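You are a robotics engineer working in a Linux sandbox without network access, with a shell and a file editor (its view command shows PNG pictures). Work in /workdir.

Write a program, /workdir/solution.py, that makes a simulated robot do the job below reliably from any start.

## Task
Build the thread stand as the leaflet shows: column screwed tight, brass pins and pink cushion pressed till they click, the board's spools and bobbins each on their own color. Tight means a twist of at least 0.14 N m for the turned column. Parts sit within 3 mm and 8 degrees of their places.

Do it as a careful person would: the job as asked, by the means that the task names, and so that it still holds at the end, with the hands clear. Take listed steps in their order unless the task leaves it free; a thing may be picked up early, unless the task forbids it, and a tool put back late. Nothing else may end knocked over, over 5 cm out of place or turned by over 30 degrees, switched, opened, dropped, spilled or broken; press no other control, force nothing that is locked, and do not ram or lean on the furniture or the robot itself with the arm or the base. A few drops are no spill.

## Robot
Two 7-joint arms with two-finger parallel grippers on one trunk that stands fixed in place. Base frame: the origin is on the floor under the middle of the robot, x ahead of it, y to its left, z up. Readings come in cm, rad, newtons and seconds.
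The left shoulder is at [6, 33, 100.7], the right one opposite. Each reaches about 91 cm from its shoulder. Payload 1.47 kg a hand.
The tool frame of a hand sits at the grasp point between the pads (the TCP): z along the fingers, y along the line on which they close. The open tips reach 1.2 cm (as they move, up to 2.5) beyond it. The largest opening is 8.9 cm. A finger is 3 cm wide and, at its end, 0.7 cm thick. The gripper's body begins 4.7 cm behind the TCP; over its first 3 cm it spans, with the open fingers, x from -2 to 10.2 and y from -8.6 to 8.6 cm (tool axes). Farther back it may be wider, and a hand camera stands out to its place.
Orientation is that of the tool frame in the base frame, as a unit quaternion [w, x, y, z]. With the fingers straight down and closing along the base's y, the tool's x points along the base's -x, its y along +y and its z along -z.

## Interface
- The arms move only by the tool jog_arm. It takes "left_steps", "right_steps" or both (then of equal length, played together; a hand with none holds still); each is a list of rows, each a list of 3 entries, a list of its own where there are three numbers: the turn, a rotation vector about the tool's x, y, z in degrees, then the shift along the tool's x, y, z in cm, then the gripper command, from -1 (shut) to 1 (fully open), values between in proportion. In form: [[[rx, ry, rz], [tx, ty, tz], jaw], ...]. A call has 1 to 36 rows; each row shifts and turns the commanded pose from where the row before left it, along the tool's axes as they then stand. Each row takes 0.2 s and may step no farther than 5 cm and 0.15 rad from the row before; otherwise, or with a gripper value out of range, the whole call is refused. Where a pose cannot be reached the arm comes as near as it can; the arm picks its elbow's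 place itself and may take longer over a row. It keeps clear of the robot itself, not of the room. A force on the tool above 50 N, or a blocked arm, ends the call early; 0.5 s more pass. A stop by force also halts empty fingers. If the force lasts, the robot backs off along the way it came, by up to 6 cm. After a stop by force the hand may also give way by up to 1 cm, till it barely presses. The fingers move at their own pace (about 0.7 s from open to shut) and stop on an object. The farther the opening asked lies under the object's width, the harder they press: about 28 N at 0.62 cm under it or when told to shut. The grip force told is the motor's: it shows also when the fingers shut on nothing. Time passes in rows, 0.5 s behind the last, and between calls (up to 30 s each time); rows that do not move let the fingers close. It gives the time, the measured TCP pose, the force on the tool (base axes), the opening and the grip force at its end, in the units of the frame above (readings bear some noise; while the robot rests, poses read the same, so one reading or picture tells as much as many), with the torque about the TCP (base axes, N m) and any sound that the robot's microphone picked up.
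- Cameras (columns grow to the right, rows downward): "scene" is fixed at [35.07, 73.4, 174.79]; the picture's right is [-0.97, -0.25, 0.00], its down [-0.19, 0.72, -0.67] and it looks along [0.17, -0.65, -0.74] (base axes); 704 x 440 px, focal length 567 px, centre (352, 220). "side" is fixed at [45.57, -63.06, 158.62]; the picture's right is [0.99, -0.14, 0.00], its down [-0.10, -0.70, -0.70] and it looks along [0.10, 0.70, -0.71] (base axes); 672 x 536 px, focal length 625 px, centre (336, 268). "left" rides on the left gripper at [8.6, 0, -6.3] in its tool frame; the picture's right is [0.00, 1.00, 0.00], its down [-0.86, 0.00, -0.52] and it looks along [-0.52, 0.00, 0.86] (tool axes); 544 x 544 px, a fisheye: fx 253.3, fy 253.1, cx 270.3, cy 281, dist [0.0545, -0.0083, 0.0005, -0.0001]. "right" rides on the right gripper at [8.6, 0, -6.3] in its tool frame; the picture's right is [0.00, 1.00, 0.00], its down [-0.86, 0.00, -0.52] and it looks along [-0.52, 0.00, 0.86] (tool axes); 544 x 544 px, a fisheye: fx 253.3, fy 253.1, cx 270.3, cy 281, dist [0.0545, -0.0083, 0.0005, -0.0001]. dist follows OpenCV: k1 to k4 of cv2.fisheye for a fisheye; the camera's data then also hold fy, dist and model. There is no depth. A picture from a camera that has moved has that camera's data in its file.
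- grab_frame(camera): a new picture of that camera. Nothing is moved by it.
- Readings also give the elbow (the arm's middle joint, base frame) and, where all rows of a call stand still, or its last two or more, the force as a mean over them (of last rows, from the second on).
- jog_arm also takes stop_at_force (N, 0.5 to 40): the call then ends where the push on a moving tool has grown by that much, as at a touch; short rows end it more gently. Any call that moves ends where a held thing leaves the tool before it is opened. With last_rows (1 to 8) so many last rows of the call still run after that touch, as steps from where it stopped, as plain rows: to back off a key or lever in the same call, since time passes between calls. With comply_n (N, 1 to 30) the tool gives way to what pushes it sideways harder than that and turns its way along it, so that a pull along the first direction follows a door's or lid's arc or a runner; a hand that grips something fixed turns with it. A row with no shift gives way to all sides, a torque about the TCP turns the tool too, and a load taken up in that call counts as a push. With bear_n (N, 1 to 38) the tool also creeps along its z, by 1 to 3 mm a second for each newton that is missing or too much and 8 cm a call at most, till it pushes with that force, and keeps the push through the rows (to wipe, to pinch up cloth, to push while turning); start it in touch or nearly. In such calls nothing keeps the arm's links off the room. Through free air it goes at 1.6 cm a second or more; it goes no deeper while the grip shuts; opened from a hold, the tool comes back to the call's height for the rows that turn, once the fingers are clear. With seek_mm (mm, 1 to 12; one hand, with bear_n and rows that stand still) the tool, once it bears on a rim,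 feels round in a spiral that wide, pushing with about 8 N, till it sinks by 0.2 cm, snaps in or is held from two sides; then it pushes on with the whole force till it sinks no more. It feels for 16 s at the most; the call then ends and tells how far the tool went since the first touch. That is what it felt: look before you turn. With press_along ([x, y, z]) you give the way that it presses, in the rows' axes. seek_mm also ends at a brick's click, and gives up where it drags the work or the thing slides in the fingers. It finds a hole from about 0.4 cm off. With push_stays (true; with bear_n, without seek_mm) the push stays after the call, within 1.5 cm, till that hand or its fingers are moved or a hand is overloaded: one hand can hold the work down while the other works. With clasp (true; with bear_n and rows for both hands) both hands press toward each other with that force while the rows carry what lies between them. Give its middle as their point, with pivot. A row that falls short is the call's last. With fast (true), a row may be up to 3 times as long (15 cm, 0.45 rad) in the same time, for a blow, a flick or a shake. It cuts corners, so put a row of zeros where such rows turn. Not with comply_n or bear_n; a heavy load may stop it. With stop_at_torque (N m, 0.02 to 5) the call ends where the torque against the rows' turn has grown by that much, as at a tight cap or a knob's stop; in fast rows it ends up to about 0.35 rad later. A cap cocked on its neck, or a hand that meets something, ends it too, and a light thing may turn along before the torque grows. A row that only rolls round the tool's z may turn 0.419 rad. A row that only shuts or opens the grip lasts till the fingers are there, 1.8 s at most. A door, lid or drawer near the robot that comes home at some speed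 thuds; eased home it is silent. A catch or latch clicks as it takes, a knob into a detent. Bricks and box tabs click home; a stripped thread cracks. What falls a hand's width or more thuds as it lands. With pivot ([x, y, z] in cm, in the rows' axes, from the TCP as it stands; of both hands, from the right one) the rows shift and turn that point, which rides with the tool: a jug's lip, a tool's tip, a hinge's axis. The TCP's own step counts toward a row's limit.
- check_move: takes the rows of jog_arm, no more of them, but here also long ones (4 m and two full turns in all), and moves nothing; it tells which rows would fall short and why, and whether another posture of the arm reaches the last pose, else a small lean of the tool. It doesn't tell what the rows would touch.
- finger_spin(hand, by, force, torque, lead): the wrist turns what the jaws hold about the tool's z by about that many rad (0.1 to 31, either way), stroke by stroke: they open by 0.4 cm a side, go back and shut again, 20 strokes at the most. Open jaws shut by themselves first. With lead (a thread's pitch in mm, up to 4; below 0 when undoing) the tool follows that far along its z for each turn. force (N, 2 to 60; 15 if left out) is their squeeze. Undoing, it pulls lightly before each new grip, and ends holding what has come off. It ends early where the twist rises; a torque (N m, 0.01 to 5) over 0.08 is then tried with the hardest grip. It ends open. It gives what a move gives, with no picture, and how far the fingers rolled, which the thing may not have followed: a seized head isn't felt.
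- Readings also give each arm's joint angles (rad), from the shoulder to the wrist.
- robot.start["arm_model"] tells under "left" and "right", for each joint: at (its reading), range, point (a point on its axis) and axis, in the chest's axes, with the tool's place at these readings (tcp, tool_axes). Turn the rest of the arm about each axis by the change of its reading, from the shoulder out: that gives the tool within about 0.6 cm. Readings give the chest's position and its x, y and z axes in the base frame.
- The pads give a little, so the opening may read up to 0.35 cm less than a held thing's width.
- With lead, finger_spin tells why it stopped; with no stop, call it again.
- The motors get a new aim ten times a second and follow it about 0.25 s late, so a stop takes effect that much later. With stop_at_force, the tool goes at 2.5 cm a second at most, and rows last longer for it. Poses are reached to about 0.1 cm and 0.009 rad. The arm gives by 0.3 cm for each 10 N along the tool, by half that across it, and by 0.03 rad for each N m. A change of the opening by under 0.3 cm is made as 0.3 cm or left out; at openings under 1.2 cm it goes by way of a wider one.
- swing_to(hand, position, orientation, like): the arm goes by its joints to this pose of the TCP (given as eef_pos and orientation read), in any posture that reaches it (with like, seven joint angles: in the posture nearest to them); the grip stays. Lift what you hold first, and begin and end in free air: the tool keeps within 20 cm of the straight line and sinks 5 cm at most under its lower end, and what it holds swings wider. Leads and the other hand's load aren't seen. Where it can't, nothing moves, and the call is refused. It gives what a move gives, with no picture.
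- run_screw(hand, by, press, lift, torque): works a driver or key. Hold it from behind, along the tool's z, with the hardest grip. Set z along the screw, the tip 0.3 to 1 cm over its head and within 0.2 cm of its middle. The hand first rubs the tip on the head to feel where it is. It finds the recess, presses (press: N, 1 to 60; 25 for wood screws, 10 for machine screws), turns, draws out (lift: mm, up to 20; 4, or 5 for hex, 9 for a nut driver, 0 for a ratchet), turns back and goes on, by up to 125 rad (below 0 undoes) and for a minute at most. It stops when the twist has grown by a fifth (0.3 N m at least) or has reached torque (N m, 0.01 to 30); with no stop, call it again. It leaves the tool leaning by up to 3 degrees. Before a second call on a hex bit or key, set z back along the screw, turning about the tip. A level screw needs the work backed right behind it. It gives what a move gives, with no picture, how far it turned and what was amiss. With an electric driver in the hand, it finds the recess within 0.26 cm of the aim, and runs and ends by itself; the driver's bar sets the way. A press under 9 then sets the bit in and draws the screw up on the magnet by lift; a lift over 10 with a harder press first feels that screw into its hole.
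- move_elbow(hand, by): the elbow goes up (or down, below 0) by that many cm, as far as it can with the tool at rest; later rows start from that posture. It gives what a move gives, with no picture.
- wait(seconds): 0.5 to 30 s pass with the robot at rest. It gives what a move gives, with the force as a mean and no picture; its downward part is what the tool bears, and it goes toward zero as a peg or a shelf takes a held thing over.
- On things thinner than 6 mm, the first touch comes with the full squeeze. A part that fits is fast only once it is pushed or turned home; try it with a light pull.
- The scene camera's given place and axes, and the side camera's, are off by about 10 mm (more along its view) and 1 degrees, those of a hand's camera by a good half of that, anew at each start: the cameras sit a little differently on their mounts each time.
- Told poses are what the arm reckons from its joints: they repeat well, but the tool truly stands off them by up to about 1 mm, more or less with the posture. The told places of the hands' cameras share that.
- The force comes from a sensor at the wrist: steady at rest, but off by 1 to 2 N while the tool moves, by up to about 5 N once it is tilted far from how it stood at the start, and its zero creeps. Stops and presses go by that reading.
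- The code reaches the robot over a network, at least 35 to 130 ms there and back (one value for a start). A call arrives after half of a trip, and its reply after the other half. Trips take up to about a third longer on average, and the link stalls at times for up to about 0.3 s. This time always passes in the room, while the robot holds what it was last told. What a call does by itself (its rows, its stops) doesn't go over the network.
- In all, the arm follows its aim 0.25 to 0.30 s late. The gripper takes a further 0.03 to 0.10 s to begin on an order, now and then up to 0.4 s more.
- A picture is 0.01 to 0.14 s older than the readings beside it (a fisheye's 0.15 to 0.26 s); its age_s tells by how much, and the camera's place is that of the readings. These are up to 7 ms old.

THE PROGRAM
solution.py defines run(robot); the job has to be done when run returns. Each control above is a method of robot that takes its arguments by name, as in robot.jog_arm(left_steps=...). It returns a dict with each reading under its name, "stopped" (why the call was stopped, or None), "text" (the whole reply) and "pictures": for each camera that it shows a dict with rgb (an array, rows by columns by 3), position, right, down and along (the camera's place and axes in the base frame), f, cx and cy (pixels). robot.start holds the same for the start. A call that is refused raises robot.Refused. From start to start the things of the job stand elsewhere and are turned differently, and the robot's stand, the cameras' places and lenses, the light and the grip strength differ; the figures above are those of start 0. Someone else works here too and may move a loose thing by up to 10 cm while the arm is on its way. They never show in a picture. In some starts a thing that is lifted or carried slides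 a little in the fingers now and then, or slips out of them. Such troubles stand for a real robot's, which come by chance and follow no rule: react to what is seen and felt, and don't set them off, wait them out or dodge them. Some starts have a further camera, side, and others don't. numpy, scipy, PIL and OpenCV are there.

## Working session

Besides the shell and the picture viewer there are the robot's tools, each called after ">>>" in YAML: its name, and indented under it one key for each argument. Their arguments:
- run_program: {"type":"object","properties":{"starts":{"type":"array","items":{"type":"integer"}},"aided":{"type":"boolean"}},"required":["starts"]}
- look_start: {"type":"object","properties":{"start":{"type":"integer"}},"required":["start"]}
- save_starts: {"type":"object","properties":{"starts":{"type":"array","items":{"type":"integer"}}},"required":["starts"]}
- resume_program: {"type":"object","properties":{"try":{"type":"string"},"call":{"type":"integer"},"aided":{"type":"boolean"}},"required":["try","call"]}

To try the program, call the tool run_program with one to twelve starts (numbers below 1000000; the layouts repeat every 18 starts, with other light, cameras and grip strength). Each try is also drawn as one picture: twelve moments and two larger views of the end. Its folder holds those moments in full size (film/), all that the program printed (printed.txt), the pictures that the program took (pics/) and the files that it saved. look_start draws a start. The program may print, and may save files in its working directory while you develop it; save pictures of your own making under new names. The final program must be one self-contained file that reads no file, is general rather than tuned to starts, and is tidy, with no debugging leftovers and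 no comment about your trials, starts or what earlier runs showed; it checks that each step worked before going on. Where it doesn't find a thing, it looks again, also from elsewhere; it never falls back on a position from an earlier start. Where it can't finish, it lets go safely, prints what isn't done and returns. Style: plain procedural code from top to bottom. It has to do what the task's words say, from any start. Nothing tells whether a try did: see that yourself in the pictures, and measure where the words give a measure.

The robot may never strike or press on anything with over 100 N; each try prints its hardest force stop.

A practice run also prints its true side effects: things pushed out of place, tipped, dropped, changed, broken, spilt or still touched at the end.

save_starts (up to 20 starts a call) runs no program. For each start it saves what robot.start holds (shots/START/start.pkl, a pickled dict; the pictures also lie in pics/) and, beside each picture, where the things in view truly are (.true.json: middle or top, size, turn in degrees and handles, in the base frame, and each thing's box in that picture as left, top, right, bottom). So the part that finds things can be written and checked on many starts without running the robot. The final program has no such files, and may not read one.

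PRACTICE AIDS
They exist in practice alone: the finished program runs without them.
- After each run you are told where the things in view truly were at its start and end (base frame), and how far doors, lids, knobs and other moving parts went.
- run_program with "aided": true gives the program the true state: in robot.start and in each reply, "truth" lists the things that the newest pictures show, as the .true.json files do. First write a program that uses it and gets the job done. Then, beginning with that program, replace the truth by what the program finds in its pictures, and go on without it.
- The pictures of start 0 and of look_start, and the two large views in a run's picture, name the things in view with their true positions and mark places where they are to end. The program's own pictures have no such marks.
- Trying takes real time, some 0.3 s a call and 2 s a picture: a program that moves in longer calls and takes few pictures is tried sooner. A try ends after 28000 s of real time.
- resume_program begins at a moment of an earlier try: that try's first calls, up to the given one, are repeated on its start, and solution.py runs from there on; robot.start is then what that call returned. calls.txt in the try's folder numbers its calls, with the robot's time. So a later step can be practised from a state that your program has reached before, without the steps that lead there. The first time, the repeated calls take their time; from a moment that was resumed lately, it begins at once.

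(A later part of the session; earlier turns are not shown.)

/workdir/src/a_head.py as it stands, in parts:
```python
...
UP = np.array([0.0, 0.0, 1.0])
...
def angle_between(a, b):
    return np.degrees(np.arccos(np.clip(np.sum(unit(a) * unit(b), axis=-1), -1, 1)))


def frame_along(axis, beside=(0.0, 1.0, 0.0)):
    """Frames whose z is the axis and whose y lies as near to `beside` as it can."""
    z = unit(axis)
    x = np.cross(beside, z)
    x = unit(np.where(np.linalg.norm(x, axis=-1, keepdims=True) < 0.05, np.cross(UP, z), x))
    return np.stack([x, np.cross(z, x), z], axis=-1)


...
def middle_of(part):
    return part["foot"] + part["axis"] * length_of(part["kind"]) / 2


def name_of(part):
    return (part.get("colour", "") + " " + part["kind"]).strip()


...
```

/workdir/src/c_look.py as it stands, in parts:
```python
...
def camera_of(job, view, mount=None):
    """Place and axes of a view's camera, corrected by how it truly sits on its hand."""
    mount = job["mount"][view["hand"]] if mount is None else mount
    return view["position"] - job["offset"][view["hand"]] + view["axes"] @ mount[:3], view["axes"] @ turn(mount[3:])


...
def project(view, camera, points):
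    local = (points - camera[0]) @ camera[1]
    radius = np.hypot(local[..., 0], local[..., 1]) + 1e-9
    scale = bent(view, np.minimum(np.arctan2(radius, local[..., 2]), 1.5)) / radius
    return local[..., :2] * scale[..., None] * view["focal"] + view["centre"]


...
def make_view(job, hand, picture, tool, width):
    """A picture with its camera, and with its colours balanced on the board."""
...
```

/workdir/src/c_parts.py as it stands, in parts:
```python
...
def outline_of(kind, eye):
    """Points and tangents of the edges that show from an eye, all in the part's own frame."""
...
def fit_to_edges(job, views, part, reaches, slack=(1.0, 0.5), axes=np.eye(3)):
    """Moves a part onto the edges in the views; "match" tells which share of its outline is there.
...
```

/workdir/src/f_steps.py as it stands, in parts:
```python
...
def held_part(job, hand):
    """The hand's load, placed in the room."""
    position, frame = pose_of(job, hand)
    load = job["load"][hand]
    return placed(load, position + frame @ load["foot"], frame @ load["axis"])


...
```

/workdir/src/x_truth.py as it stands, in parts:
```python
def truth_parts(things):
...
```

```bash
cd /workdir; cat src/d_plan.py src/e_survey.py
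```

```text
# ---------------------------------------------------------------- choosing grips

@functools.cache
def holds_for(kind, band):
    """The ways to hold a part by a band: its foot and axis in the tool frame, and how firm each is.

    A hold is set by the slant of the fingers against the axis, by the height of their lowest
    corner over the foot, and by how far their farthest corner goes past the axis.
    """
    low, high, width, least = band
    heights = 0.22 + np.arange(-30, 40) * np.clip((high - low) / 7, 0.16, 0.5)
    pasts = (0.16, 0.45, 0.75, 1.05, 1.3, 1.5, 1.9, 2.4)
    slant, height, past = (g.ravel() for g in np.meshgrid(np.radians(np.arange(-165, 181, 15)), heights, pasts))
    sin, cos, tip = np.sin(slant), np.cos(slant), tip_reach(width)
    axes = np.c_[sin, 0 * sin, -cos]
    across = np.c_[cos, 0 * sin, sin] * np.where(sin < -1e-6, -1, 1)[:, None]
    feet = tip * UP - (height + 1.5 * np.abs(sin))[:, None] * axes - (past - 1.5 * np.abs(cos))[:, None] * across
    line = feet[:, None] + np.linspace(low, high, 41)[:, None] * axes[:, None]
    inside = np.minimum(tip - line[..., 2], 1.5 - np.abs(line[..., 0]))
    touching = (inside > 0.1) & (line[..., 2] > tip - 3.7)
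    contact = touching.mean(axis=1) * (high - low)
    inside = (inside * touching).sum(axis=1) / np.maximum(touching.sum(axis=1), 1)
    aside = np.abs((line[..., 0] * touching).sum(axis=1)) / np.maximum(touching.sum(axis=1), 1)
    good = (contact >= least) & (inside >= min(0.38, width * 0.27))
    pad = np.array([(x, width / 2, tip - z) for x in np.linspace(-1.5, 1.5, 5) for z in np.linspace(0, 5, 8)])
    for wider in [cylinder for cylinder in KINDS[kind]["hull"] if cylinder[0] > width / 2 + 0.1]:
        for i in np.flatnonzero(good):
            offset = pad - feet[i]
            along = offset @ axes[i]
            beside = np.linalg.norm(offset - along[:, None] * axes[i], axis=1) > wider[0] + 0.05
            good[i] = (beside | (along < wider[1] - 0.15) | (along > wider[2] + 0.15)).all()
    firmness = np.minimum(contact / least, 1.5) + 0.9 * np.minimum(inside, 0.9) - 0.3 * aside
    return feet[good], axes[good], firmness[good] - 0.8 * (band != KINDS[kind]["bands"][0])


def poses_around(part, feet, axes, count=24):
    """For each hold, the tool poses round the part's axis at which the held part stands as `part` does."""
    beside = np.cross(UP, part["axis"]) if abs(part["axis"][2]) < 0.99 else (0, 1, 0)
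    around = frame_along(part["axis"], unit(beside)) @ turn(np.arange(count)[:, None] * 2 * np.pi / count * UP)
    frames = around[None] @ frame_along(axes).transpose(0, 2, 1)[:, None]
    return part["foot"] - np.einsum("hkij,hj->hki", frames, feet), frames


def rate_poses(job, part, positions, frames, width, opening, rise, wanted=True):
    """Scores, for each hand, of tool poses that take or leave the part; -inf where they collide."""
    shape = positions.shape[:-1]
    positions, frames = positions.reshape(-1, 3), frames.reshape(-1, 3, 3)
    wanted = np.broadcast_to(wanted, (2,) + shape).reshape(2, -1) & (frames[:, 2, 2] < -0.3)
    scores = np.full(wanted.shape, -np.inf)
    for hand, row, chosen in zip(HANDS, scores, wanted):
        if chosen.any():
            row[chosen] = comfort(job, hand, positions[chosen], frames[chosen], rise)
    alive = np.flatnonzero(np.isfinite(scores).any(axis=0))
    others = other_parts(job, part)
    room = np.full(len(positions), -np.inf)
    room[alive] = np.minimum(wrist_clearance(job, positions[alive], frames[alive]), 1.0)
    shut, wide = finger_balls(width), finger_balls(opening)
    tips = np.concatenate([shut[:12], wide[:12]])
    checks = ((tips, [], 0.1, 2.0), (wide, others, 0.1, 1.0), (body_balls(opening), others + [part], 0.3, 1.0))
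    for balls, parts, least, weight in checks:
        alive = alive[room[alive] > 0]
        room[alive] = np.minimum(room[alive], weight * (ball_clearance(job, positions[alive], frames[alive], balls, parts) - least))
    scores = np.where(room > 0, scores + 1.5 * np.sqrt(np.maximum(room, 0)), -np.inf)
    return scores.reshape((2,) + shape)


def grip_options(job, part, play):
    """All ways to take the part as it lies, with each hand's scores by hold and by turn."""
    options = []
    either = KINDS[part["kind"]]["two_way"] and abs(part["axis"][2]) < 0.6
    for version, band in itertools.product([part, reversed_part(part)][:1 + either], KINDS[part["kind"]]["bands"]):
        feet, axes, firmness = holds_for(part["kind"], band)
        positions, frames = poses_around(version, feet, axes)
        scores = rate_poses(job, version, positions, frames, band[2], band[2] + play, 3.5) + firmness[:, None]
        options.append(dict(part=version, feet=feet, axes=axes, positions=positions, frames=frames,
                            scores=scores, width=band[2], opening=band[2] + play))
    return options


def plans_to(job, options, goal, rise):
    """Plans that take the part with one grip to the goal, the best first."""
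    plans = []
    for option in options:
        usable = np.isfinite(option["scores"]).any(axis=2)
        holds = np.flatnonzero(usable.any(axis=0))
        if not len(holds):
            continue
        positions, frames = poses_around(goal, option["feet"][holds], option["axes"][holds])
        ends = rate_poses(job, goal, positions, frames, option["width"], option["width"] + RELEASE_PLAY, rise,
                          usable[:, holds, None])
        totals = option["scores"][:, holds] + ends.max(axis=2, keepdims=True)
        for flat in np.argsort(-totals, axis=None)[:40]:
            side, index, around = np.unravel_index(flat, totals.shape)
            if np.isfinite(totals[side, index, around]):
                hold = holds[index]
                load = dict(placed(option["part"], option["feet"][hold], option["axes"][hold]), width=option["width"])
                plans.append(dict(score=totals[side, index, around], hand=HANDS[side], part=option["part"], load=load,
                                  position=option["positions"][hold, around], frame=option["frames"][hold, around],
                                  opening=option["opening"], goal=goal))
    return sorted(plans, key=lambda plan: -plan["score"])


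def leaving_poses(job, hand, goal, rise):
    """Tool poses that put the hand's load at the goal, the best first."""
    load = job["load"][hand]
    positions, frames = poses_around(goal, load["foot"][None], load["axis"][None], 48)
    side = HANDS.index(hand)
    scores = rate_poses(job, goal, positions, frames, load["width"], load["width"] + RELEASE_PLAY, rise,
                        np.arange(2)[:, None, None] == side)[side, 0]
    roll = coordinates(job, hand, positions[0], frames[0])[:, 5] - present(job, hand)[5]
    scores = scores - 0.1 * np.abs(roll)
    return [(positions[0, i], frames[0, i]) for i in np.argsort(-scores) if np.isfinite(scores[i])]


def resting_places(job, part, near):
    """Poses on the free board where the part may wait for another grip, the handiest first."""
    kind, others = part["kind"], other_parts(job, part)
    x, y = np.meshgrid(np.arange(-6, 7, 1.5), np.arange(-30, 30.1, 1.5))
    spots = on_stand(job, np.stack([x, y, 0 * x - 1], axis=-1).reshape(-1, 3))
    axes = [] if kind in ("pin", "column") else [UP]
    if kind not in ("collar", "cushion"):
        axes += [np.array([-np.cos(angle), np.sin(angle), 0]) for angle in np.radians((0, 45, -45, 90, -90))]
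    found = []
    for rank, axis in enumerate(axes):
        middles = at_rest(job, kind, spots, np.tile(axis, (len(spots), 1)))
        rims = part_balls(dict(kind=kind, axis=axis, foot=-length_of(kind) / 2 * axis))[:, :3]
        local = in_stand(job, middles[:, None] + rims)
        room = np.minimum.reduce([box_distance(local, box) for box in FIXTURES[2:]]
                                 + [part_distance(middles[:, None] + rims, other) for other in others]).min(axis=1)
        inland = (local[..., 0].min(axis=1) > BOARD[0][0] + 0.5) & (np.abs(local[..., 1]).max(axis=1) < BOARD[1][1] - 1)
        cost = np.where(inland & (room > 1), 0.1 * np.linalg.norm(middles - near, axis=1) - np.minimum(room, 3.5), np.inf)
        for _ in range(2):
            best = cost.argmin()
            if np.isfinite(cost[best]):
                found.append((cost[best] + 0.3 * rank, placed(part, middles[best] - axis * length_of(kind) / 2, axis)))
            cost[np.linalg.norm(middles - middles[best], axis=1) < 8] = np.inf
    return [pose for _, pose in sorted(found, key=lambda entry: entry[0])]


def direct_plans(job, part, options, seat):
    """Plans that bring the part to its seat, or to where it can slide the rest of the way down its pin."""
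    plans = []
    for gap in seat["gaps"]:
        found = plans_to(job, options, placed(part, seat["foot"] + gap * UP, UP), max(seat["entry"] + 1, 4) - gap)
        plans += [dict(plan, score=plan["score"] - 0.6 * gap, seat=seat) for plan in found]
        if plans and max(plan["score"] for plan in plans) > GOOD_PLAN:
            break
    return sorted(plans, key=lambda plan: -plan["score"])


def plans_for(job, part, seat):
    """Plans for the part's next move: to its seat, or else to a place that allows a better grip."""
    plans, choices = [], []
    for play in (1.3, 0.75):
        choices.append(grip_options(job, part, play))
        plans += [dict(plan, score=plan["score"] + 0.6 * (play - 1.3)) for plan in direct_plans(job, part, choices[-1], seat)]
        if plans and max(plan["score"] for plan in plans) > GOOD_PLAN:
            break
    for rest in resting_places(job, part, middle_of(part)):
        if plans and max(plan["score"] for plan in plans) > FAIR_PLAN:
            break
        first = next(filter(None, (plans_to(job, options, rest, 2.0) for options in choices)), [])
        second = direct_plans(job, rest, grip_options(job, rest, 1.3), seat) if first else []
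        plans += [dict(plan, score=min(plan["score"], second[0]["score"] if second else 0) - 0.5, seat=None) for plan in first]
    return sorted(plans, key=lambda plan: -plan["score"])


# ---------------------------------------------------------------- looking round

def side_of(hand):
    return 1 if hand == "left" else -1


def park(job, hand):
    position, frame = poses_at(job, hand, np.array([36, 48 * side_of(hand), 112, 0, 0, 0.0]))
    return np.linalg.norm(pose_of(job, hand)[0] - position) < 1 or travel(job, hand, position, frame)


def give_way_to(job, hand):
    return park(job, HANDS[1 - HANDS.index(hand)])


def aimed_pose(job, hand, target, roll, lean, sideways, distance):
    """A tool pose whose camera looks at the target from this distance; the angles are in degrees."""
    heading = bearing(job, hand, target)
    tilt = np.radians(np.array([lean, sideways]) @ [[np.sin(heading), -np.cos(heading), 0], [np.cos(heading), np.sin(heading), 0]])
    frame = turn(tilt) @ turn((heading + np.radians(roll)) * UP) @ FINGERS_DOWN
    return target - frame @ (CAMERA + distance * unit((-0.3, 0, 0.95))), frame


def base_poses(job, hand):
    angles = ((100, 22, 0, 18), (0, 45, 0, 22), (-100, 22, 0, 18), (-40, 25, 25 * side_of(hand), 21))
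    return [aimed_pose(job, hand, job["base"][:3], *row) for row in angles]


def board_poses(job, hand):
    poses = []
    for x, y, z, lean in ((2, 9, 20, 19), (2, 21, 20, 19), (2, 33, 20, 19), (-11, 33, 19, 40), (-11, 17, 19, 40)):
        frame = turn([0, -np.radians(lean), 0]) @ FINGERS_DOWN
        poses.append((on_stand(job, (x, y * side_of(hand), z)) - frame @ CAMERA, frame))
    return poses


def views_from(job, hand, poses):
    """Pictures from these poses; each is drawn back as far as the things below it demand."""
    views, balls = [], np.concatenate([finger_balls(8.88), body_balls(8.88)])
    if not give_way_to(job, hand):
        return views
    for position, frame in poses:
        positions = position + np.arange(12)[:, None] * unit(UP - (0.5, 0, 0))
        room = ball_clearance(job, positions, np.tile(frame, (12, 1, 1)), balls, other_parts(job))
        if travel(job, hand, positions[np.argmax(room > 2)], frame, 8.88):
            views.append(look(job, hand))
    return views


def overview(job, hand):
    """Looks down on the table from several places till the base shows; returns the view and the base."""
    for x, y in ((48, 8), (48, -2), (48, 20), (42, 8)):
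        for view in views_from(job, hand, [(np.array([x, y * side_of(hand), 110.0]), turn([0, -0.6, 0]) @ FINGERS_DOWN)]):
            base = find_base(job, view)
            if base is not None:
                return view, base
    return None, None


def push_on(job, hands, point, force, depth):
    """Pushes with shut finger tips straight down on a point, to at most this depth under it.

    Returns the height at which the tips were stopped, or None.
    """
    leans = np.radians([(a, b, 0) for a in (-12, 0, 12) for b in (0, -12, -24)])
    frames = (turn(leans)[:, None] @ turn(np.arange(12)[:, None] * np.pi / 6 * UP) @ FINGERS_DOWN).reshape(-1, 3, 3)
    positions = point - frames[:, :, 2] * tip_reach(0)
    balls = np.concatenate([finger_balls(0), body_balls(0)])
    room = np.minimum(ball_clearance(job, positions + 1.5 * UP, frames, balls, other_parts(job)), 1.0)
    scores = np.array([comfort(job, hand, positions, frames, 2.5) + room + 10 * frames[:, 2, 2] ** 2 for hand in hands])
    for best in np.argsort(-scores, axis=None)[:4]:
        side, i = np.unravel_index(best, scores.shape)
        hand = hands[side]
        if np.isfinite(scores[side, i]) and room[i] > 0.3 and give_way_to(job, hand):
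            set_opening(job, hand, 0)
            if travel(job, hand, positions[i] + 1.5 * UP, frames[i]):
                stopped = shift(job, hand, -(1.5 + depth) * UP, step=0.1, stop_at_force=force)
                position, frame = pose_of(job, hand)
                move_straight(job, hand, positions[i] + 2.5 * UP, frames[i])
                return (position + finger_balls(0)[:12, :3] @ frame.T)[:, 2].min() if stopped else None
    return None


def get_bearings(job, hand):
    """Finds the base and how the hand's camera sits; returns the views taken, or None.

    The first hand feels the base's height and sets the frame of the workplace; the second is
    brought into line with it.
    """
    first = "base" not in job
    view, base = overview(job, hand)
    if view is None:
        return None
    if first:
        job["base"], job["stand"] = base, stand_at(base)
    views = [view] + views_from(job, hand, base_poses(job, hand))
    base, free = job["base"].copy(), [0, 1, 2, 3, 4, 5, 6, 7, 9]
    if first:
        job["mount"][hand], base, misfit = fit_to_dots(job, hand, views, base, free + [8])
        if misfit > 1:
            return None
        job["base"], job["stand"] = base.copy(), stand_at(base)
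        height = push_on(job, [hand], on_base(job, (-4.0, 0, 0)), 2.5, 0.8)
        base[2] = base[2] if height is None else height
    job["mount"][hand], base, misfit = fit_to_dots(job, hand, views, base, free)
    if first:
        job["base"], job["stand"] = base, stand_at(base)
    else:
        job["offset"][hand] = base[:3] - job["base"][:3]
    return views[1:] if misfit < 1 else None


def forget(job, part):
    entry = job["parts"][part["id"]]
    if "foot" in entry:
        entry["was"] = entry.pop("foot")


def remember(job, part):
    job["parts"][part["id"]].update(foot=part["foot"], axis=part["axis"])


def missing(job):
    return [part for part in job["parts"] if "foot" not in part]


def forget_moved(job, views, skip=None):
    """Forgets the loose parts that these views show to be gone; tells whether there were any."""
    gone = []
    for part in other_parts(job, skip):
        near = [view for view in views if not part["done"] and well_in_view(job, view, part)]
        if near and seen_again(job, near, part) is None:
            gone.append(part)
    for part in gone:
        forget(job, part)
    return bool(gone)


def find_missing(job, views):
    for part in missing(job):
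        found = locate(job, views, part) if views else None
        if found is not None:
            remember(job, found)


def search(job, thorough):
    """Looks for the parts whose place isn't known, first on the side where they were last."""
    left = np.mean([in_stand(job, part["was"])[1] for part in missing(job) if "was" in part] or [0]) > 0
    near, far = HANDS if left else HANDS[::-1]
    rounds = [[(near, board_poses)], [(near, base_poses), (far, base_poses), (far, board_poses)]]
    views = []
    for stations in [rounds[0] + rounds[1]] if thorough else rounds:
        for hand, poses in stations:
            views += views_from(job, hand, poses(job, hand))
        forget_moved(job, views)
        find_missing(job, views)
        if not missing(job):
            break


def refit_base(job, hand):
    """Looks again at how the base lies in its jig."""
    views = views_from(job, hand, base_poses(job, hand)[:3])
    _, base, misfit = fit_to_dots(job, hand, views, job["base"], [6, 7, 9])
    if misfit < 1:
        job["base"] = base
    return views
```

```bash
cd /workdir; ls runs/018_start17 runs/018_start17/film; head -230 runs/018_start17/log.txt | cut -c1-190
```

```text
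runs/018_start17:
calls.txt
film
film.png
log.txt
pics
printed.txt
shots.pkl
solution.py

runs/018_start17/film:
00_0s.png
01_41s.png
02_70s.png
03_129s.png
04_190s.png
05_248s.png
06_355s.png
07_442s.png
08_616s.png
09_850s.png
10_945s.png
11_1090s.png
  17   30.8  > push_on  [1] [55.09 -0.92 88.88] 2.50 0.80
  18   30.8     . push_on [50.28 -0.53 99.62] F [-0.1  0.2 -0.1] T [-0.02 -0.02 -0.03] w 0.0 22.1  
  21   35.9     . push_on [55.11 -0.95 91.34] F [-0.1  0.1  0.1] T [-0.01 -0.01  0.  ] w 0.0 22.6  the force on the tool changed by as much as was asked; the c
  22   40.0     . push_on [55.08 -0.92 93.78] F [-0.4 -0.1 -0.2] T [ 0.01 -0.05  0.  ] w 0.0 22.5  
  22   41.0  < push_on = 88.91
  22   41.0  bearings left [59.08 -0.93 88.91 -0.  ] [ 0.02 -0.09 -0.24  0.01 -0.    0.01] [0. 0. 0.]
  54   83.3  bearings right [59.08 -0.93 88.91 -0.  ] [ 0.03 -0.33 -0.2  -0.    0.01 -0.02] [-0.13 -0.03  0.  ]
  69   96.8  < locate  [18] cushion = cushion [  1.59 -22.82   0.05] [-0. -0.  1.] m0.66 c0.95
  69   96.8  < locate  [18] yellow spool = yellow spool [-13.08   3.67  -1.3 ] [-1.    0.01  0.  ] m0.35 c0.95
  69   96.8  < locate  [18] red spool = red spool [14.65 25.44 -0.9 ] [-0. -0.  1.] m0.49 c0.51
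  69   96.8  < locate  [18] green spool = green spool [-9.76 22.7  -0.  ] [-0. -0.  1.] m0.50 c0.76
  69   96.8  < locate  [18] blue spool = blue spool [ 5.77 30.01 -0.  ] [-0. -0.  1.] m0.48 c0.84
  69   96.8  < locate  [18] yellow bobbin = yellow bobbin [ 1.4  24.72 -1.4 ] [-0.  0.  1.] m0.48 c0.82
  69   96.8  < locate  [18] red bobbin = red bobbin [-11.42 -13.41  -1.9 ] [-1.    0.09  0.  ] m0.48 c0.59
  69   96.8  < locate  [18] green bobbin = green bobbin [ 1.21 17.54 -1.4 ] [-0. -0.  1.] m0.56 c0.82
  69   96.8  < locate  [18] blue bobbin = blue bobbin [14.39 31.6  -2.3 ] [-0. -0.  1.] m0.57 c0.62
  69   96.8  < locate  [18] column = column [ 5.34 12.2  -0.6 ] [-0.37 -0.93 -0.02] m0.52 c0.98
  69   96.8  < locate  [18] collar = collar [-10.88 -20.61  -1.5 ] [-0.27  0.02  0.96] m0.53 c0.97
  69   96.8  < locate  [18] pin = pin [ -5.75 -17.38   1.8 ] [-0.  0.  1.] m0.50 c0.26
  69   96.8  < locate  [18] pin = pin [ -5.7  -26.96   1.8 ] [-0. -0.  1.] m0.44 c0.36
  69   96.8  < locate  [18] pin = pin [ -5.74 -12.58   1.8 ] [ 0. -0.  1.] m0.45 c0.25
  69   96.8  < locate  [18] pin = pin [ -5.72 -22.15   1.8 ] [-0.  0.  1.] m0.45 c0.23
  69   96.8  > do_step  column
  69   96.8   < next_plans  column = [22]plan(left column 3.5 w2.55+1.3 slant 59 lean 31 roll -90 final)
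  69   96.8   > pick  plan(left column 3.5 w2.55+1.3 slant 59 lean 31 roll -90 final)
  75  129.0     seen_again column [ 5.34 12.2  -0.6 ] [-0.37 -0.93 -0.02] -> [0.06 0.05 0.01] m0.52 c0.84 true-est [-0.12 -0.11 -0.01] tilt 91
  78  133.9   < pick = True
  78  133.9   > seat_part  left {}
  80  139.0    > check_hold  left
  81  139.0     hold [-4.45 -0.    4.79] [ 0.86  0.   -0.51] moved [0. 0. 0.] 0.0 true-est [-0.02 -0.    0.11] tilt 0
  81  139.0    < check_hold = None
  81  139.0    > feel_in  left [58.6   0.88 95.16]  {}
  81  139.0     lean 59 x [ 0.13 -0.49  0.86]
  83  143.1     tap aim [0.  0.  2.1] end [-0.09  0.02  0.44] F [ 0.21 -0.02 -0.18] free
  83  143.1    < feel_in = True
  83  143.1    > slide_down  left 95.16 [-0.31  0.22 -0.72]
  84  144.2     < ease  left [-0.31  0.22 -0.72] = [ 0. -0. -0.]
  85  144.2       . slide_down [58.55  0.86 95.36] F [-0.2  0.3 -0.1] T [-0.08 -0.06  0.01] w 2.61 27.7  the force on the tool changed by as much as was asked; the c
  85  145.5    < slide_down = 0.20
  86  146.7    < ease  left [-0.31  0.22 -0.72] = [ 0. -0.  0.]
  86  146.7    > let_go  left
  89  149.7     released true-est [-0.04 -0.06  0.09] tilt 0
  89  149.7    < let_go = column [-0.04 -0.01  5.3 ] [-0.  0.  1.] m0.52 c0.84
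  89  149.7   < seat_part = column [0.  0.  5.1] [0. 0. 1.] m0.52 c0.84
  89  149.7   > finish_part  left column [0.  0.  5.1] [0. 0. 1.] m0.52 c0.84
  89  149.7    > screw_tight  column [0.  0.  5.4] [0. 0. 1.] m0.52 c0.84
  95  162.2      seen_again column [0.  0.  5.4] [0. 0. 1.] m0.52 c0.84 -> [0.02 0.04 0.  ] m0.71 c0.18 true-est [-0.1  -0.11 -0.01] tilt 0
  98  166.1       . screw_tight [59.   -0.92 96.94] F [ 0.1  0.  -0.4] T [-0.02  0.04  0.01] w 3.83 0.0  
  99  167.3       . screw_tight [58.95 -0.86 96.98] F [-0.2 -0.3 -0.1] T [0.03 0.01 0.  ] w 2.51 17.8  
 100  169.4     < ease  right [ 0.16  0.14 -0.23] = [-0. -0. -0.]
 101  169.4       . screw_tight [58.98 -0.96 96.93] F [-0.4 -1.2 -0.2] T [-0.03  0.06  0.  ] w 2.51 18.1  
 102  175.4       . screw_tight [58.99 -0.95 96.93] F [ 0.2 -0.3 -0.1] T [0.04 0.05 0.01] w 3.8 0.0  
 103  176.3       . screw_tight [59.   -0.98 96.87] F [ 0.3 -0.1 -0.2] T [0.   0.06 0.01] w 3.8 0.0  
 104  181.5       . screw_tight [58.99 -0.95 96.87] F [ 0.3 -0.4 -0.1] T [0.05 0.07 0.01] w 2.51 18.4  
 105  183.9     < ease  right [ 0.16  0.14 -0.23] = [ 0. -0. -0.]
 106  183.9       . screw_tight [58.95 -0.85 96.95] F [-0.1 -0.8 -0.4] T [-0.14  0.05  0.  ] w 2.51 18.3  
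 107  189.8       . screw_tight [58.98 -0.88 97.04] F [ 0.2 -0.1 -0.3] T [0.   0.04 0.02] w 3.8 0.1  
 108  190.8       . screw_tight [58.92 -0.87 96.87] F [ 0.3  0.1 -0.4] T [-0.01  0.05  0.01] w 3.8 0.0  
 109  196.0       . screw_tight [58.95 -0.88 96.9 ] F [ 0.2  0.1 -0.4] T [-0.01  0.03  0.01] w 2.51 18.1  
 110  198.5     < ease  right [ 0.16  0.14 -0.23] = [-0. -0. -0.]
 111  198.5       . screw_tight [58.99 -0.97 96.89] F [-0.3 -2.1 -0.4] T [-0.04  0.    0.  ] w 2.51 18.6  
 112  204.5       . screw_tight [59.   -0.94 96.92] F [ 0.1 -0.1 -0.6] T [0.   0.02 0.01] w 3.8 0.0  
 113  205.4       . screw_tight [58.93 -0.91 96.96] F [ 0.   0.  -0.4] T [-0.01  0.02  0.  ] w 3.8 0.0  
 114  210.6       . screw_tight [58.95 -0.91 96.95] F [ 0.  -0.1 -0.2] T [0.   0.03 0.01] w 2.51 17.6  
 115  212.9     < ease  right [ 0.16  0.14 -0.23] = [-0. -0. -0.]
 116  212.9       . screw_tight [58.97 -0.94 96.92] F [ 0.3 -1.7 -0.4] T [-0.02  0.01 -0.01] w 2.51 18.3  
 117  218.9       . screw_tight [58.97 -0.94 96.92] F [ 0.1  0.1 -0.5] T [-0.03  0.03  0.01] w 3.8 0.0  
 118  219.9       . screw_tight [58.93 -0.95 96.9 ] F [ 0.2 -0.2 -0.6] T [0.01 0.03 0.01] w 3.8 0.0  
 119  225.1       . screw_tight [58.96 -0.94 96.9 ] F [ 0.2  0.  -0.4] T [-0.01  0.05  0.01] w 2.51 18.0  
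 120  227.5     < ease  right [ 0.16  0.14 -0.23] = [ 0. -0. -0.]
 121  227.5       . screw_tight [58.98 -0.93 96.93] F [ 0.3 -0.5 -0.5] T [-0.14  0.02  0.02] w 2.51 18.5  
 122  233.4       . screw_tight [59.01 -0.83 97.06] F [ 0.2  0.1 -0.5] T [-0.01  0.05  0.01] w 3.8 0.1  
 123  234.4       . screw_tight [58.92 -0.98 96.81] F [ 0.   0.  -0.6] T [-0.02  0.02  0.  ] w 3.8 0.1  
 124  239.6       . screw_tight [58.95 -0.99 96.82] F [ 0.3  0.  -0.1] T [-0.02  0.06  0.01] w 2.51 18.3  
 125  241.7     < ease  right [ 0.16  0.14 -0.23] = [ 0. -0. -0.]
 126  241.7       . screw_tight [58.97 -0.94 96.82] F [-0.1  0.  -0.1] T [-0.01 -0.01  0.  ] w 2.51 18.2  the torque grew by the amount asked; the commanded pose is n
 127  247.8       . screw_tight [58.99 -0.93 96.94] F [ 0.3  0.  -0.5] T [-0.02  0.05  0.01] w 3.8 0.0  
 128  248.7       . screw_tight [58.98 -0.93 96.91] F [ 0.1  0.  -0.4] T [-0.01  0.03  0.01] w 3.8 0.0  
 129  249.5       . screw_tight [ 58.95  -0.93 101.35] F [ 0.2  0.1 -0.6] T [-0.03  0.04  0.01] w 3.8 0.1  
 129  251.9    < screw_tight = right
 138  267.3    < refit_base  right = [3]
 138  267.3   < finish_part = True
 138  267.3  < do_step = True
 138  267.3  > do_step  pin
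 138  267.3   < next_plans  pin = [40]plan(right pin 6.7 w0.50+1.3 slant 14 lean 15 roll -2 final)
 138  267.3   > pick  plan(right pin 6.7 w0.50+1.3 slant 14 lean 15 roll -2 final)
 142  276.3     seen_again pin [ -5.75 -17.38   1.8 ] [-0.  0.  1.] -> [-0.09 -0.02  0.  ] m0.65 c0.21 true-est [ 0.02  0.   -0.01] tilt 0
 145  282.1   < pick = True
 145  282.1   > seat_part  right {}
 147  287.2    > check_hold  right
 148  287.2     hold [-1.65  0.    6.78] [ 0.26 -0.   -0.97] moved [0. 0. 0.] 0.0 true-est [ 0.01 -0.04 -0.07] tilt 0
 148  287.2    < check_hold = None
 148  287.2    > feel_in  right [63.    3.17 94.68]  {}
 148  287.2     lean 14 x [0.77 0.59 0.26]
 150  290.7     tap aim [0.9 0.  2. ] end [0.89 0.04 1.26] F [-0.43 -0.14  0.75] 
 152  293.5     tap aim [0.   0.   1.56] end [0.04 0.01 1.23] F [-0.23  0.16  0.65] 
 154  296.8     tap aim [-0.08  0.    1.56] end [-0.1   0.06  0.9 ] F [ 0.17 -0.04  0.95] 
 154  296.8    < feel_in = True
 154  296.8    > press_till_click  right 0.90 [ 0.33 -0.06 -0.55]
 155  298.0     < ease  right [ 0.33 -0.06 -0.55] = [ 0. -0.  0.]
 156  298.0       . press_till_click [62.78  3.12 95.13] F [-1.9 -2.5 11.1] T [-0.13  0.07  0.01] w 0.49 26.5  
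 156  302.9    < press_till_click = False
 159  306.1    < ease  right [ 0.33 -0.06 -0.55] = [-0. -0.  0.]
 159  306.1    > let_go  right
 162  309.8     released true-est [ 0.07 -0.06 -0.05] tilt 0
 162  309.8    < let_go = pin [3.94 4.2  3.04] [ 0.   -0.01  1.  ] m0.65 c0.21
 162  309.8   < seat_part = pin [4.02 4.2  2.6 ] [0. 0. 1.] m0.65 c0.21
 162  309.8   > finish_part  right pin [4.02 4.2  2.6 ] [0. 0. 1.] m0.65 c0.21
 162  309.8    > push_on  [2] [63.11  3.26 95.81] 38 2.00
 165  315.1       . push_on [ 36.02  47.97 111.99] F [ 0.  -0.4  0.4] T [0.06 0.01 0.01] w 0.0 22.8  
 168  320.9       . push_on [63.27  3.13 97.68] F [-0.1 -0.3 16. ] T [ 0.01 -0.01  0.  ] w 0.0 22.0 snap 
 169  328.5       . push_on [63.    3.3  99.36] F [-0.1 -0.3  0.7] T [ 0.03 -0.01  0.  ] w 0.0 22.7  
 169  329.6    < push_on = None
 169  329.6   < finish_part = True
 169  329.6   < next_plans  pin = [40]plan(right pin 6.8 w0.50+1.3 slant 0 lean 0 roll 3 final)
 169  329.6   > pick  plan(right pin 6.8 w0.50+1.3 slant 0 lean 0 roll 3 final)
 174  339.8     seen_again pin [ -5.72 -22.15   1.8 ] [-0.  0.  1.] -> [-0.02 -0.01 -0.  ] m0.59 c0.35 true-est [-0.07 -0.03 -0.01] tilt 0
 177  345.4   < pick = True
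 177  345.4   > seat_part  right {}
 179  349.1    > check_hold  right
 180  349.1     hold [ 0.07 -0.    7.2 ] [-0.01 -0.   -1.  ] moved [0. 0. 0.] 0.0 true-est [-0.01 -0.06 -0.06] tilt 0
 180  349.1    < check_hold = None
 180  349.1    > feel_in  right [63.23 -4.94 94.91]  {}
 180  349.1     lean 0 x [ 1.   -0.   -0.01]
 182  352.5     tap aim [0.9 0.  2. ] end [ 0.94 -0.02  1.2 ] F [0.17 0.26 0.67] 
 184  355.5     tap aim [0.  0.  1.5] end [0.02 0.02 0.87] F [0.37 0.26 2.37] free
 184  355.5    < feel_in = True
 184  355.5    > press_till_click  right 0.87 [-0.07 -0.26 -0.57]
 185  356.6     < ease  right [-0.07 -0.26 -0.57] = [0. 0. 0.]
 186  356.6       . press_till_click [63.18 -4.89 94.89] F [-0.8 -1.2 10.3] T [-0.05 -0.01  0.02] w 0.49 26.1 snap 
 186  361.4    < press_till_click = True
 189  364.5    < ease  right [-0.07 -0.26 -0.57] = [ 0. -0.  0.]
 189  364.5    > let_go  right
 192  368.4     released true-est [-0.05 -0.11  0.01] tilt 2
 192  368.4    < let_go = pin [ 4.28 -3.94  2.58] [-0.  0.  1.] m0.59 c0.35
 192  368.4   < seat_part = pin [ 4.2 -4.   2.6] [0. 0. 1.] m0.59 c0.35
 192  368.4   > finish_part  right pin [ 4.2 -4.   2.6] [0. 0. 1.] m0.59 c0.35
 192  368.4   < finish_part = True
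 192  368.4   < next_plans  pin = [40]plan(right pin 6.8 w0.50+1.3 slant 0 lean 0 roll -6 final)
 192  368.4   > pick  plan(right pin 6.8 w0.50+1.3 slant 0 lean 0 roll -6 final)
 195  372.9     seen_again pin [ -5.7  -26.96   1.8 ] [-0. -0.  1.] -> [-0.05  0.02  0.  ] m0.57 c0.55 true-est [-0.03 -0.05 -0.01] tilt 0
 198  378.6   < pick = True
 198  378.6   > seat_part  right {}
 200  384.1    > check_hold  right
 201  384.1     hold [-0.02 -0.    7.23] [-0.  0. -1.] moved [0. 0. 0.] 0.0 true-est [ 0.02 -0.1  -0.03] tilt 1
 201  384.1    < check_hold = None
 201  384.1    > feel_in  right [54.94  3.11 94.94]  {}
 201  384.1     lean 0 x [ 1. -0. -0.]
 203  387.7     tap aim [0.9 0.  2. ] end [ 0.87 -0.    1.2 ] F [-0.12 -0.3   0.84] 
 205  390.9     tap aim [0.  0.  1.5] end [0.05 0.01 0.87] F [-0.02 -0.1   0.94] 
 205  390.9    < feel_in = True
 205  390.9    > press_till_click  right 0.87 [ 0.22  0.2  -0.64]
 206  392.1     < ease  right [ 0.22  0.2  -0.64] = [-0. -0.  0.]
 207  392.1       . press_till_click [54.9   3.13 94.95] F [-0.1 -1.9  8.1] T [-0.09  0.03  0.03] w 0.49 26.0 snap 
 207  396.9    < press_till_click = True
 210  400.0    < ease  right [ 0.22  0.2  -0.64] = [ 0. -0.  0.]
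 210  400.0    > let_go  right
 213  403.6     released true-est [-0.02 -0.04 -0.02] tilt 2
 213  403.6    < let_go = pin [-4.07  4.05  2.61] [-0.01 -0.01  1.  ] m0.57 c0.55
 213  403.6   < seat_part = pin [-4.18  4.02  2.6 ] [0. 0. 1.] m0.57 c0.55
 213  403.6   > finish_part  right pin [-4.18  4.02  2.6 ] [0. 0. 1.] m0.57 c0.55
 213  403.6   < finish_part = True
 213  403.6   < next_plans  pin = [40]plan(right pin 6.8 w0.50+1.3 slant 0 lean 0 roll -7 final)
 213  403.6   > pick  plan(right pin 6.8 w0.50+1.3 slant 0 lean 0 roll -7 final)
 216  407.6     seen_again pin [ -5.74 -12.58   1.8 ] [ 0. -0.  1.] -> [-0.03  0.05 -0.  ] m0.62 c0.47 true-est [-0.07 -0.07 -0.01] tilt 0
 221  414.8   < pick = True
 221  414.8   > seat_part  right {}
 223  417.3    > check_hold  right
 224  417.3     hold [0.04 0.   7.16] [-0. -0. -1.] moved [0. 0. 0.] 0.0 true-est [-0.12 -0.12 -0.01] tilt 0
 224  417.3    < check_hold = None
 224  417.3    > feel_in  right [55.05 -5.1  94.87]  {}
 224  417.3     lean 0 x [ 0.92  0.38 -0.  ]
 226  420.7     tap aim [0.9 0.  2. ] end [ 0.88 -0.05  1.21] F [ 0.05 -0.19  0.44] 
 228  424.0     tap aim [0.   0.   1.51] end [0.01 0.01 0.89] F [0.15 0.11 0.44] 
 228  424.0    < feel_in = True
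 228  424.0    > press_till_click  right 0.89 [-0.05  0.09 -0.44]
 229  425.1     < ease  right [-0.05  0.09 -0.44] = [0. 0. 0.]
 230  425.1       . press_till_click [55.   -5.02 94.87] F [-0.4 -0.7  9.5] T [-0.05  0.01  0.01] w 0.49 26.4 snap 
 230  429.9    < press_till_click = True
 233  433.0    < ease  right [-0.05  0.09 -0.44] = [0. 0. 0.]
 233  433.0    > let_go  right
 236  436.6     released true-est [-0.07 -0.12 -0.01] tilt 2
 236  436.6    < let_go = pin [-3.9  -4.07  2.6 ] [-0.01 -0.    1.  ] m0.62 c0.47
 236  436.6   < seat_part = pin [-4.   -4.18  2.6 ] [0. 0. 1.] m0.62 c0.47
 236  436.6   > finish_part  right pin [-4.   -4.18  2.6 ] [0. 0. 1.] m0.62 c0.47
 236  436.6   < finish_part = True
 236  436.6  < do_step = True
 236  436.6  > do_step  spool
 236  436.6   < next_plans  spool = [40]plan(left yellow spool 4.8 w3.15+1.3 slant -59 lean 29 roll 37 final)
 236  436.6   > pick  plan(left yellow spool 4.8 w3.15+1.3 slant -59 lean 29 roll 37 final)
 241  447.4     seen_again yellow spool [-13.08   3.67  -1.3 ] [-1.    0.01  0.  ] -> [-0.05  0.04  0.  ] m0.49 c1.00 true-est [-0.07 -0.13 -0.11] tilt 90
 245  452.6   < pick = True
 245  452.6   > seat_part  left {}
 247  459.4    > check_hold  left
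 248  459.4     hold [2.45 0.   3.15] [-0.86 -0.   -0.5 ] moved [0. 0. 0.] 0.0 true-est [ 0.   -0.06  0.04] tilt 0
 248  459.4    < check_hold = None
 248  459.4    > feel_in  left [53.62 -5.48 92.61]  {}
 248  459.4     lean 59 x [-0.48 -0.13 -0.86]
 250  464.0     tap aim [0.  0.  7.2] end [-0.11 -0.05  5.13] F [-0.17  0.21  0.35] free
 250  464.0    < feel_in = True
 250  464.0    > slide_down  left 92.31 [ 0.37 -0.21  0.05]
 251  465.2     < ease  left [ 0.37 -0.21  0.05] = [-0.  0.  0.]
 252  465.2       . slide_down [53.51 -5.54 92.59] F [ 0.4 -0.3  0.8] T [-0.02  0.07  0.02] w 3.2 28.1  the force on the tool changed by as much as was asked; the c
 252  470.4    < slide_down = 0.28
 253  471.6    < ease  left [ 0.37 -0.21  0.05] = [-0. -0.  0.]
 253  471.6    > let_go  left
 256  474.4     released true-est [ 0.03 -0.05  0.  ] tilt 0
 256  474.4    < let_go = yellow spool [-4.1  -4.24  1.99] [-0. -0.  1.] m0.49 c1.00
 256  474.4   < seat_part = yellow spool [-4.   -4.18  2.  ] [0. 0. 1.] m0.49 c1.00
 256  474.4   > finish_part  left yellow spool [-4.   -4.18  2.  ] [0. 0. 1.] m0.49 c1.00
 256  474.4   < finish_part = True
 256  474.4   < next_plans  spool = [40]plan(left red spool 6.1 w3.15+1.3 slant 29 lean 29 roll -7 final)
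 256  474.4   > pick  plan(left red spool 6.1 w3.15+1.3 slant 29 lean 29 roll -7 final)
 259  482.0     seen_again red spool [14.65 25.44 -0.9 ] [-0. -0.  1.] -> [-0.05  0.11  0.  ] m0.69 c0.93 true-est [-0.07 -0.07 -0.01] tilt 0
 263  488.1   < pick = True
 263  488.1   > seat_part  left {}
 265  493.3    > check_hold  left
 266  493.3     hold [-1.47  0.    3.87] [ 0.5  -0.   -0.87] moved [0. 0. 0.] 0.0 true-est [-0.07 -0.05 -0.02] tilt 1
 266  493.3    < check_hold = None
 266  493.3    > feel_in  left [54.4   3.51 93.  ]  {}
 266  493.3     lean 29 x [ 0.69 -0.53  0.5 ]
 268  498.0     tap aim [0.  0.  7.2] end [ 0.   -0.03  5.16] F [-0.14  0.06  0.03] free
 268  498.0    < feel_in = True
 268  498.0    > slide_down  left 92.70 [ 0.24 -0.36  0.57]
 269  499.1     < ease  left [ 0.24 -0.36  0.57] = [-0.  0.  0.]
 270  499.1       . slide_down [54.5   3.43 93.01] F [ 0.1 -0.5  0.8] T [0.08 0.05 0.02] w 3.17 28.3  the force on the tool changed by as much as was asked; the c
 270  504.2    < slide_down = 0.31
 271  505.4    < ease  left [ 0.24 -0.36  0.57] = [-0.  0.  0.]
 271  505.4    > let_go  left
 274  508.4     released true-est [-0.03 -0.03 -0.02] tilt 0
```

View /workdir/runs/018_start17/film.png

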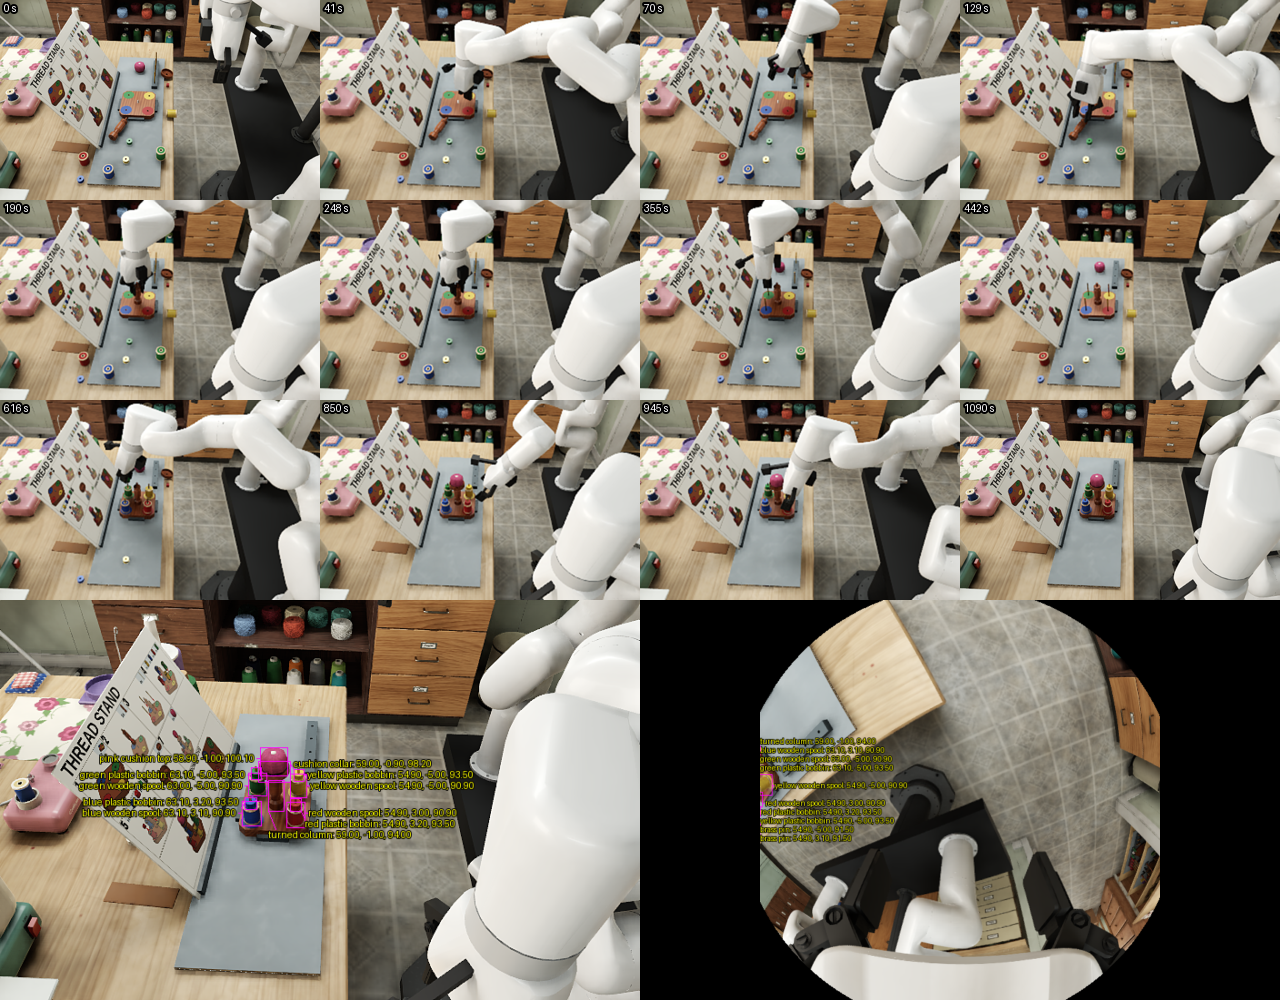

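```bash
cd /workdir; grep -h "tap aim\|feel_in  \|next_plans\|hold \[" runs/018_start17/log.txt | sed -n 40,85p | cut -c1-150; sed -n 126p runs/018_start17/calls.txt | cut -c1-600; cat tzoom.py | head -40
```

```text
 325  586.8     hold [-0.01  0.    3.67] [ 0.01 -0.   -1.  ] moved [0. 0. 0.] 0.0 true-est [ 0.01 -0.    0.01] tilt 1
 325  586.8    > feel_in  left [63.09  3.25 92.58]  {}
 327  591.4     tap aim [0.  0.  7.2] end [ 0.02 -0.01  5.08] F [ 0.02 -0.09  0.27] free
 333  602.0   < next_plans  bobbin = [80]plan(left green bobbin 4.1 w2.00+1.3 slant 14 lean 15 roll 1 final)
 344  616.3     hold [-1.   -0.    2.78] [ 0.26 -0.   -0.96] moved [0. 0. 0.] 0.0 true-est [-0.07 -0.05 -0.01] tilt 0
 344  616.3    > feel_in  left [63.46 -5.06 95.85]  {}
 346  620.8     tap aim [0.  0.  3.2] end [-0.06  0.04  1.29] F [-0.03 -0.16  0.02] free
 352  627.7   < next_plans  bobbin = [40]plan(left blue bobbin 4.6 w2.00+1.3 slant 0 lean 0 roll 2 final)
 363  644.1     hold [-0.01  0.    2.93] [ 0.  0. -1.] moved [0. 0. 0.] 0.0 true-est [-0.06 -0.07 -0.04] tilt 0
 363  644.1    > feel_in  left [63.12  3.25 95.84]  {}
 365  648.5     tap aim [0.  0.  3.2] end [ 0.04 -0.09  1.43] F [-0.17 -0.17  0.21] free
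 371  655.8   < next_plans  bobbin = [40]plan(left yellow bobbin 4.6 w2.00+1.3 slant 0 lean 0 roll -5 final)
 382  670.7     hold [0.03 0.   2.94] [ 0. -0. -1.] moved [0. 0. 0.] 0.0 true-est [-0.1  -0.04 -0.02] tilt 1
 382  670.7    > feel_in  left [55.04 -5.08 95.85]  {}
 384  675.2     tap aim [0.  0.  3.2] end [-0.06 -0.03  1.41] F [0.05 0.16 0.24] free
 390  682.2   < next_plans  bobbin = [12]plan(left red bobbin 2.6 w2.00+1.3 slant -29 lean 59 roll 44 final)
 400  697.8     hold [-0.54 -0.    2.72] [-0.49 -0.   -0.87] moved [0. 0. 0.] 0.0 true-est [-0.05 -0.04  0.02] tilt 1
 400  697.8    > feel_in  left [56.35  4.21 95.01]  {}
 402  702.2     tap aim [0.  0.  3.2] end [ 0.01 -0.    1.4 ] F [ 0.15  0.07 -0.18] free
 408  708.4   < next_plans  collar = [40]plan(right collar 6.2 w5.55+1.3 slant 0 lean 15 roll -19 final)
 419  727.9     hold [-0.05 -0.    2.66] [-0. -0. -1.] moved [0. 0. 0.] 0.0 true-est [-0.17  0.02  0.13] tilt 2
 419  727.9    > feel_in  right [ 59.14  -0.9  100.07]  {}
 421  732.1     tap aim [0.  0.  2.5] end [ 0.1  -0.06  0.98] F [ 1.07 -0.22 -0.27] 
 427  738.7   < next_plans  cushion = [40]plan(right cushion 6.1 w4.65+1.3 slant 0 lean 0 roll 5 final)
 437  753.4     hold [-0.    0.    4.02] [ 0.01  0.   -1.  ] moved [0. 0. 0.] 0.0 true-est [-0.25 -0.16  0.04] tilt 1
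 437  753.4    > feel_in  right [ 59.05  -0.95 101.92]  {}
 439  757.0     tap aim [0.   0.   2.05] end [-0.01  0.11  1.18] F [-0.33 -0.38  0.96] 
 441  759.8     tap aim [ 0.   -0.05  1.48] end [ 0.01 -0.15  1.19] F [-0.23 -0.28  0.76] 
 443  762.5     tap aim [0.02 0.   1.49] end [-0.    0.    1.19] F [-0.53  0.22  1.16] 
 445  765.9     tap aim [0.12 0.   1.49] end [0.19 0.04 0.37] F [ 0.07 -0.08  0.56] free
 516  862.6   < next_plans  cushion = [0]
 574  935.6   < next_plans  cushion = [0]
 632 1010.6   < next_plans  cushion = [0]
 690 1085.0   < next_plans  cushion = [0]
126 247.8 s jog_arm
exec(open('tlook.py').read().split("if __name__")[0])
def pinhole(job,v,centre,half=3.0,size=300,up=UP):
    cam=camera_of(job,v); z=unit(centre-cam[0]); x=unit(np.cross(z,up)); y=np.cross(z,x)
    g=(np.arange(size)+.5)/size*2*half-half
    P=centre+g[None,:,None]*x+g[:,None,None]*y
    px=project(v,cam,P).astype(np.float32)
    im=cv2.remap(v['rgb'],px[...,0],px[...,1],cv2.INTER_CUBIC)[:,:,::-1].copy()
    def to(p):
        d=p-cam[0]; q=cam[0]+d*(np.dot(centre-cam[0],z)/(d@z))[...,None]-centre
        return np.stack([q@x,q@y],-1)/half*size/2+size/2-.5
    return im,to
def best_views(job,V,p,n=3):
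    m=middle_of(p); c=[v for v in V if pixel_values(v['clear'],project(v,camera_of(job,v),m))]
    return sorted(c,key=lambda v:np.linalg.norm(camera_of(job,v)[0]-m))[:n]
```

```bash
cd /workdir; cat > shotlib.py <<'EOF'
import pickle,sys,glob,os,time
import numpy as np, cv2
np.set_printoptions(precision=2,suppress=True,linewidth=200)
for f in 'a_head b_hand c_look c_parts d_plan e_survey f_steps x_truth'.split(): exec(open('/workdir/src/%s.py'%f).read())
def shots(run):
    return pickle.load(open(glob.glob('/workdir/runs/%s*/shots.pkl'%run)[0],'rb'))
def restore(s):
    job=pickle.loads(s['job']); h=s['hand']
    q=Rotation.from_matrix(s['tool'][1]).as_quat()
    job['reading']={h+'_orientation':[q[3],*q[:3]],h+'_eef_pos':s['tool'][0]+job['offset'][h],h+'_width':s['width']}
    p=dict(s); p['rgb']=cv2.imdecode(s['jpg'],1)
    v=make_view(job,h,p,s['tool'],s['width']); v['rgb']=p['rgb']
    return job,v
def true_of(s,part):
    ts=[t for t in truth_parts(s.get('truth') or []) if name_of(t)==name_of(part)]
    return min(ts,key=lambda t:np.linalg.norm(middle_of(t)-middle_of(part))) if ts else None
def outline(job,v,im,part,col=(0,255,0),k=1,o=(0,0)):
    cam=camera_of(job,v); fr=frame_along(part['axis'])
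    pts,_=outline_of(part['kind'],(cam[0]-part['foot'])@fr)
    for x,y in project(v,cam,part['foot']+pts@fr.T): cv2.circle(im,(int((x+.5-o[0])*k),int((y+.5-o[1])*k)),1,col,-1)
def crop(job,v,parts,half=90,k=1.6,centre=None):
    c=project(v,camera_of(job,v),middle_of(parts[0]) if centre is None else centre); o=np.clip(c-half,0,544-2*half).astype(int)
    im=cv2.resize(v['rgb'][o[1]:o[1]+2*half,o[0]:o[0]+2*half,::-1],None,fx=k,fy=k,interpolation=cv2.INTER_CUBIC)
    for p,col in zip(parts,[(0,255,0),(255,0,255),(0,255,255)]): outline(job,v,im,p,col,k,o)
    return im
def sheet(ims,name,cols=5):
    ims=ims+[0*ims[0]]*(-len(ims)%cols)
    cv2.imwrite('/workdir/v/'+name,np.vstack([np.hstack(ims[i:i+cols]) for i in range(0,len(ims),cols)]))
EOF
cat > thold.py <<'EOF'
exec(open('shotlib.py').read())
S=shots('018'); ims=[]
for s in S:
    if s['stack'][-1:]==['seat_part'] :
        job,v=restore(s); h=s['hand']; p=held_part(job,h); t=true_of(s,p); fr=s['tool'][1]
        q=fit_to_edges(job,[v],p,(4,3,2,1.5),((0.3,0.03,0.3),0.08),fr)
        off=np.array([-0.08,-0.07,-0.01])
        print('%-14s'%name_of(p),'before',(middle_of(t)-off-middle_of(p))@fr,'after',(middle_of(t)-off-middle_of(q))@fr,'m%.2f'%q['match'],'tilt est %.1f true %.0f'%(angle_between(q['axis'],UP),angle_between(t['axis'],UP)))
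        ims.append(crop(job,v,[q]))
sheet(ims,'hold.png')
EOF
OMP_NUM_THREADS=1 python thold.py
```

```text
Traceback (most recent call last):
  File "/workdir/thold.py", line 10, in <module>
    sheet(ims,'hold.png')
    ~~~~~^^^^^^^^^^^^^^^^
  File "<string>", line 27, in sheet
IndexError: list index out of range
```

View /workdir/v/hold.png

```text
The path /workdir/v/hold.png does not exist. Please provide a valid path.
```

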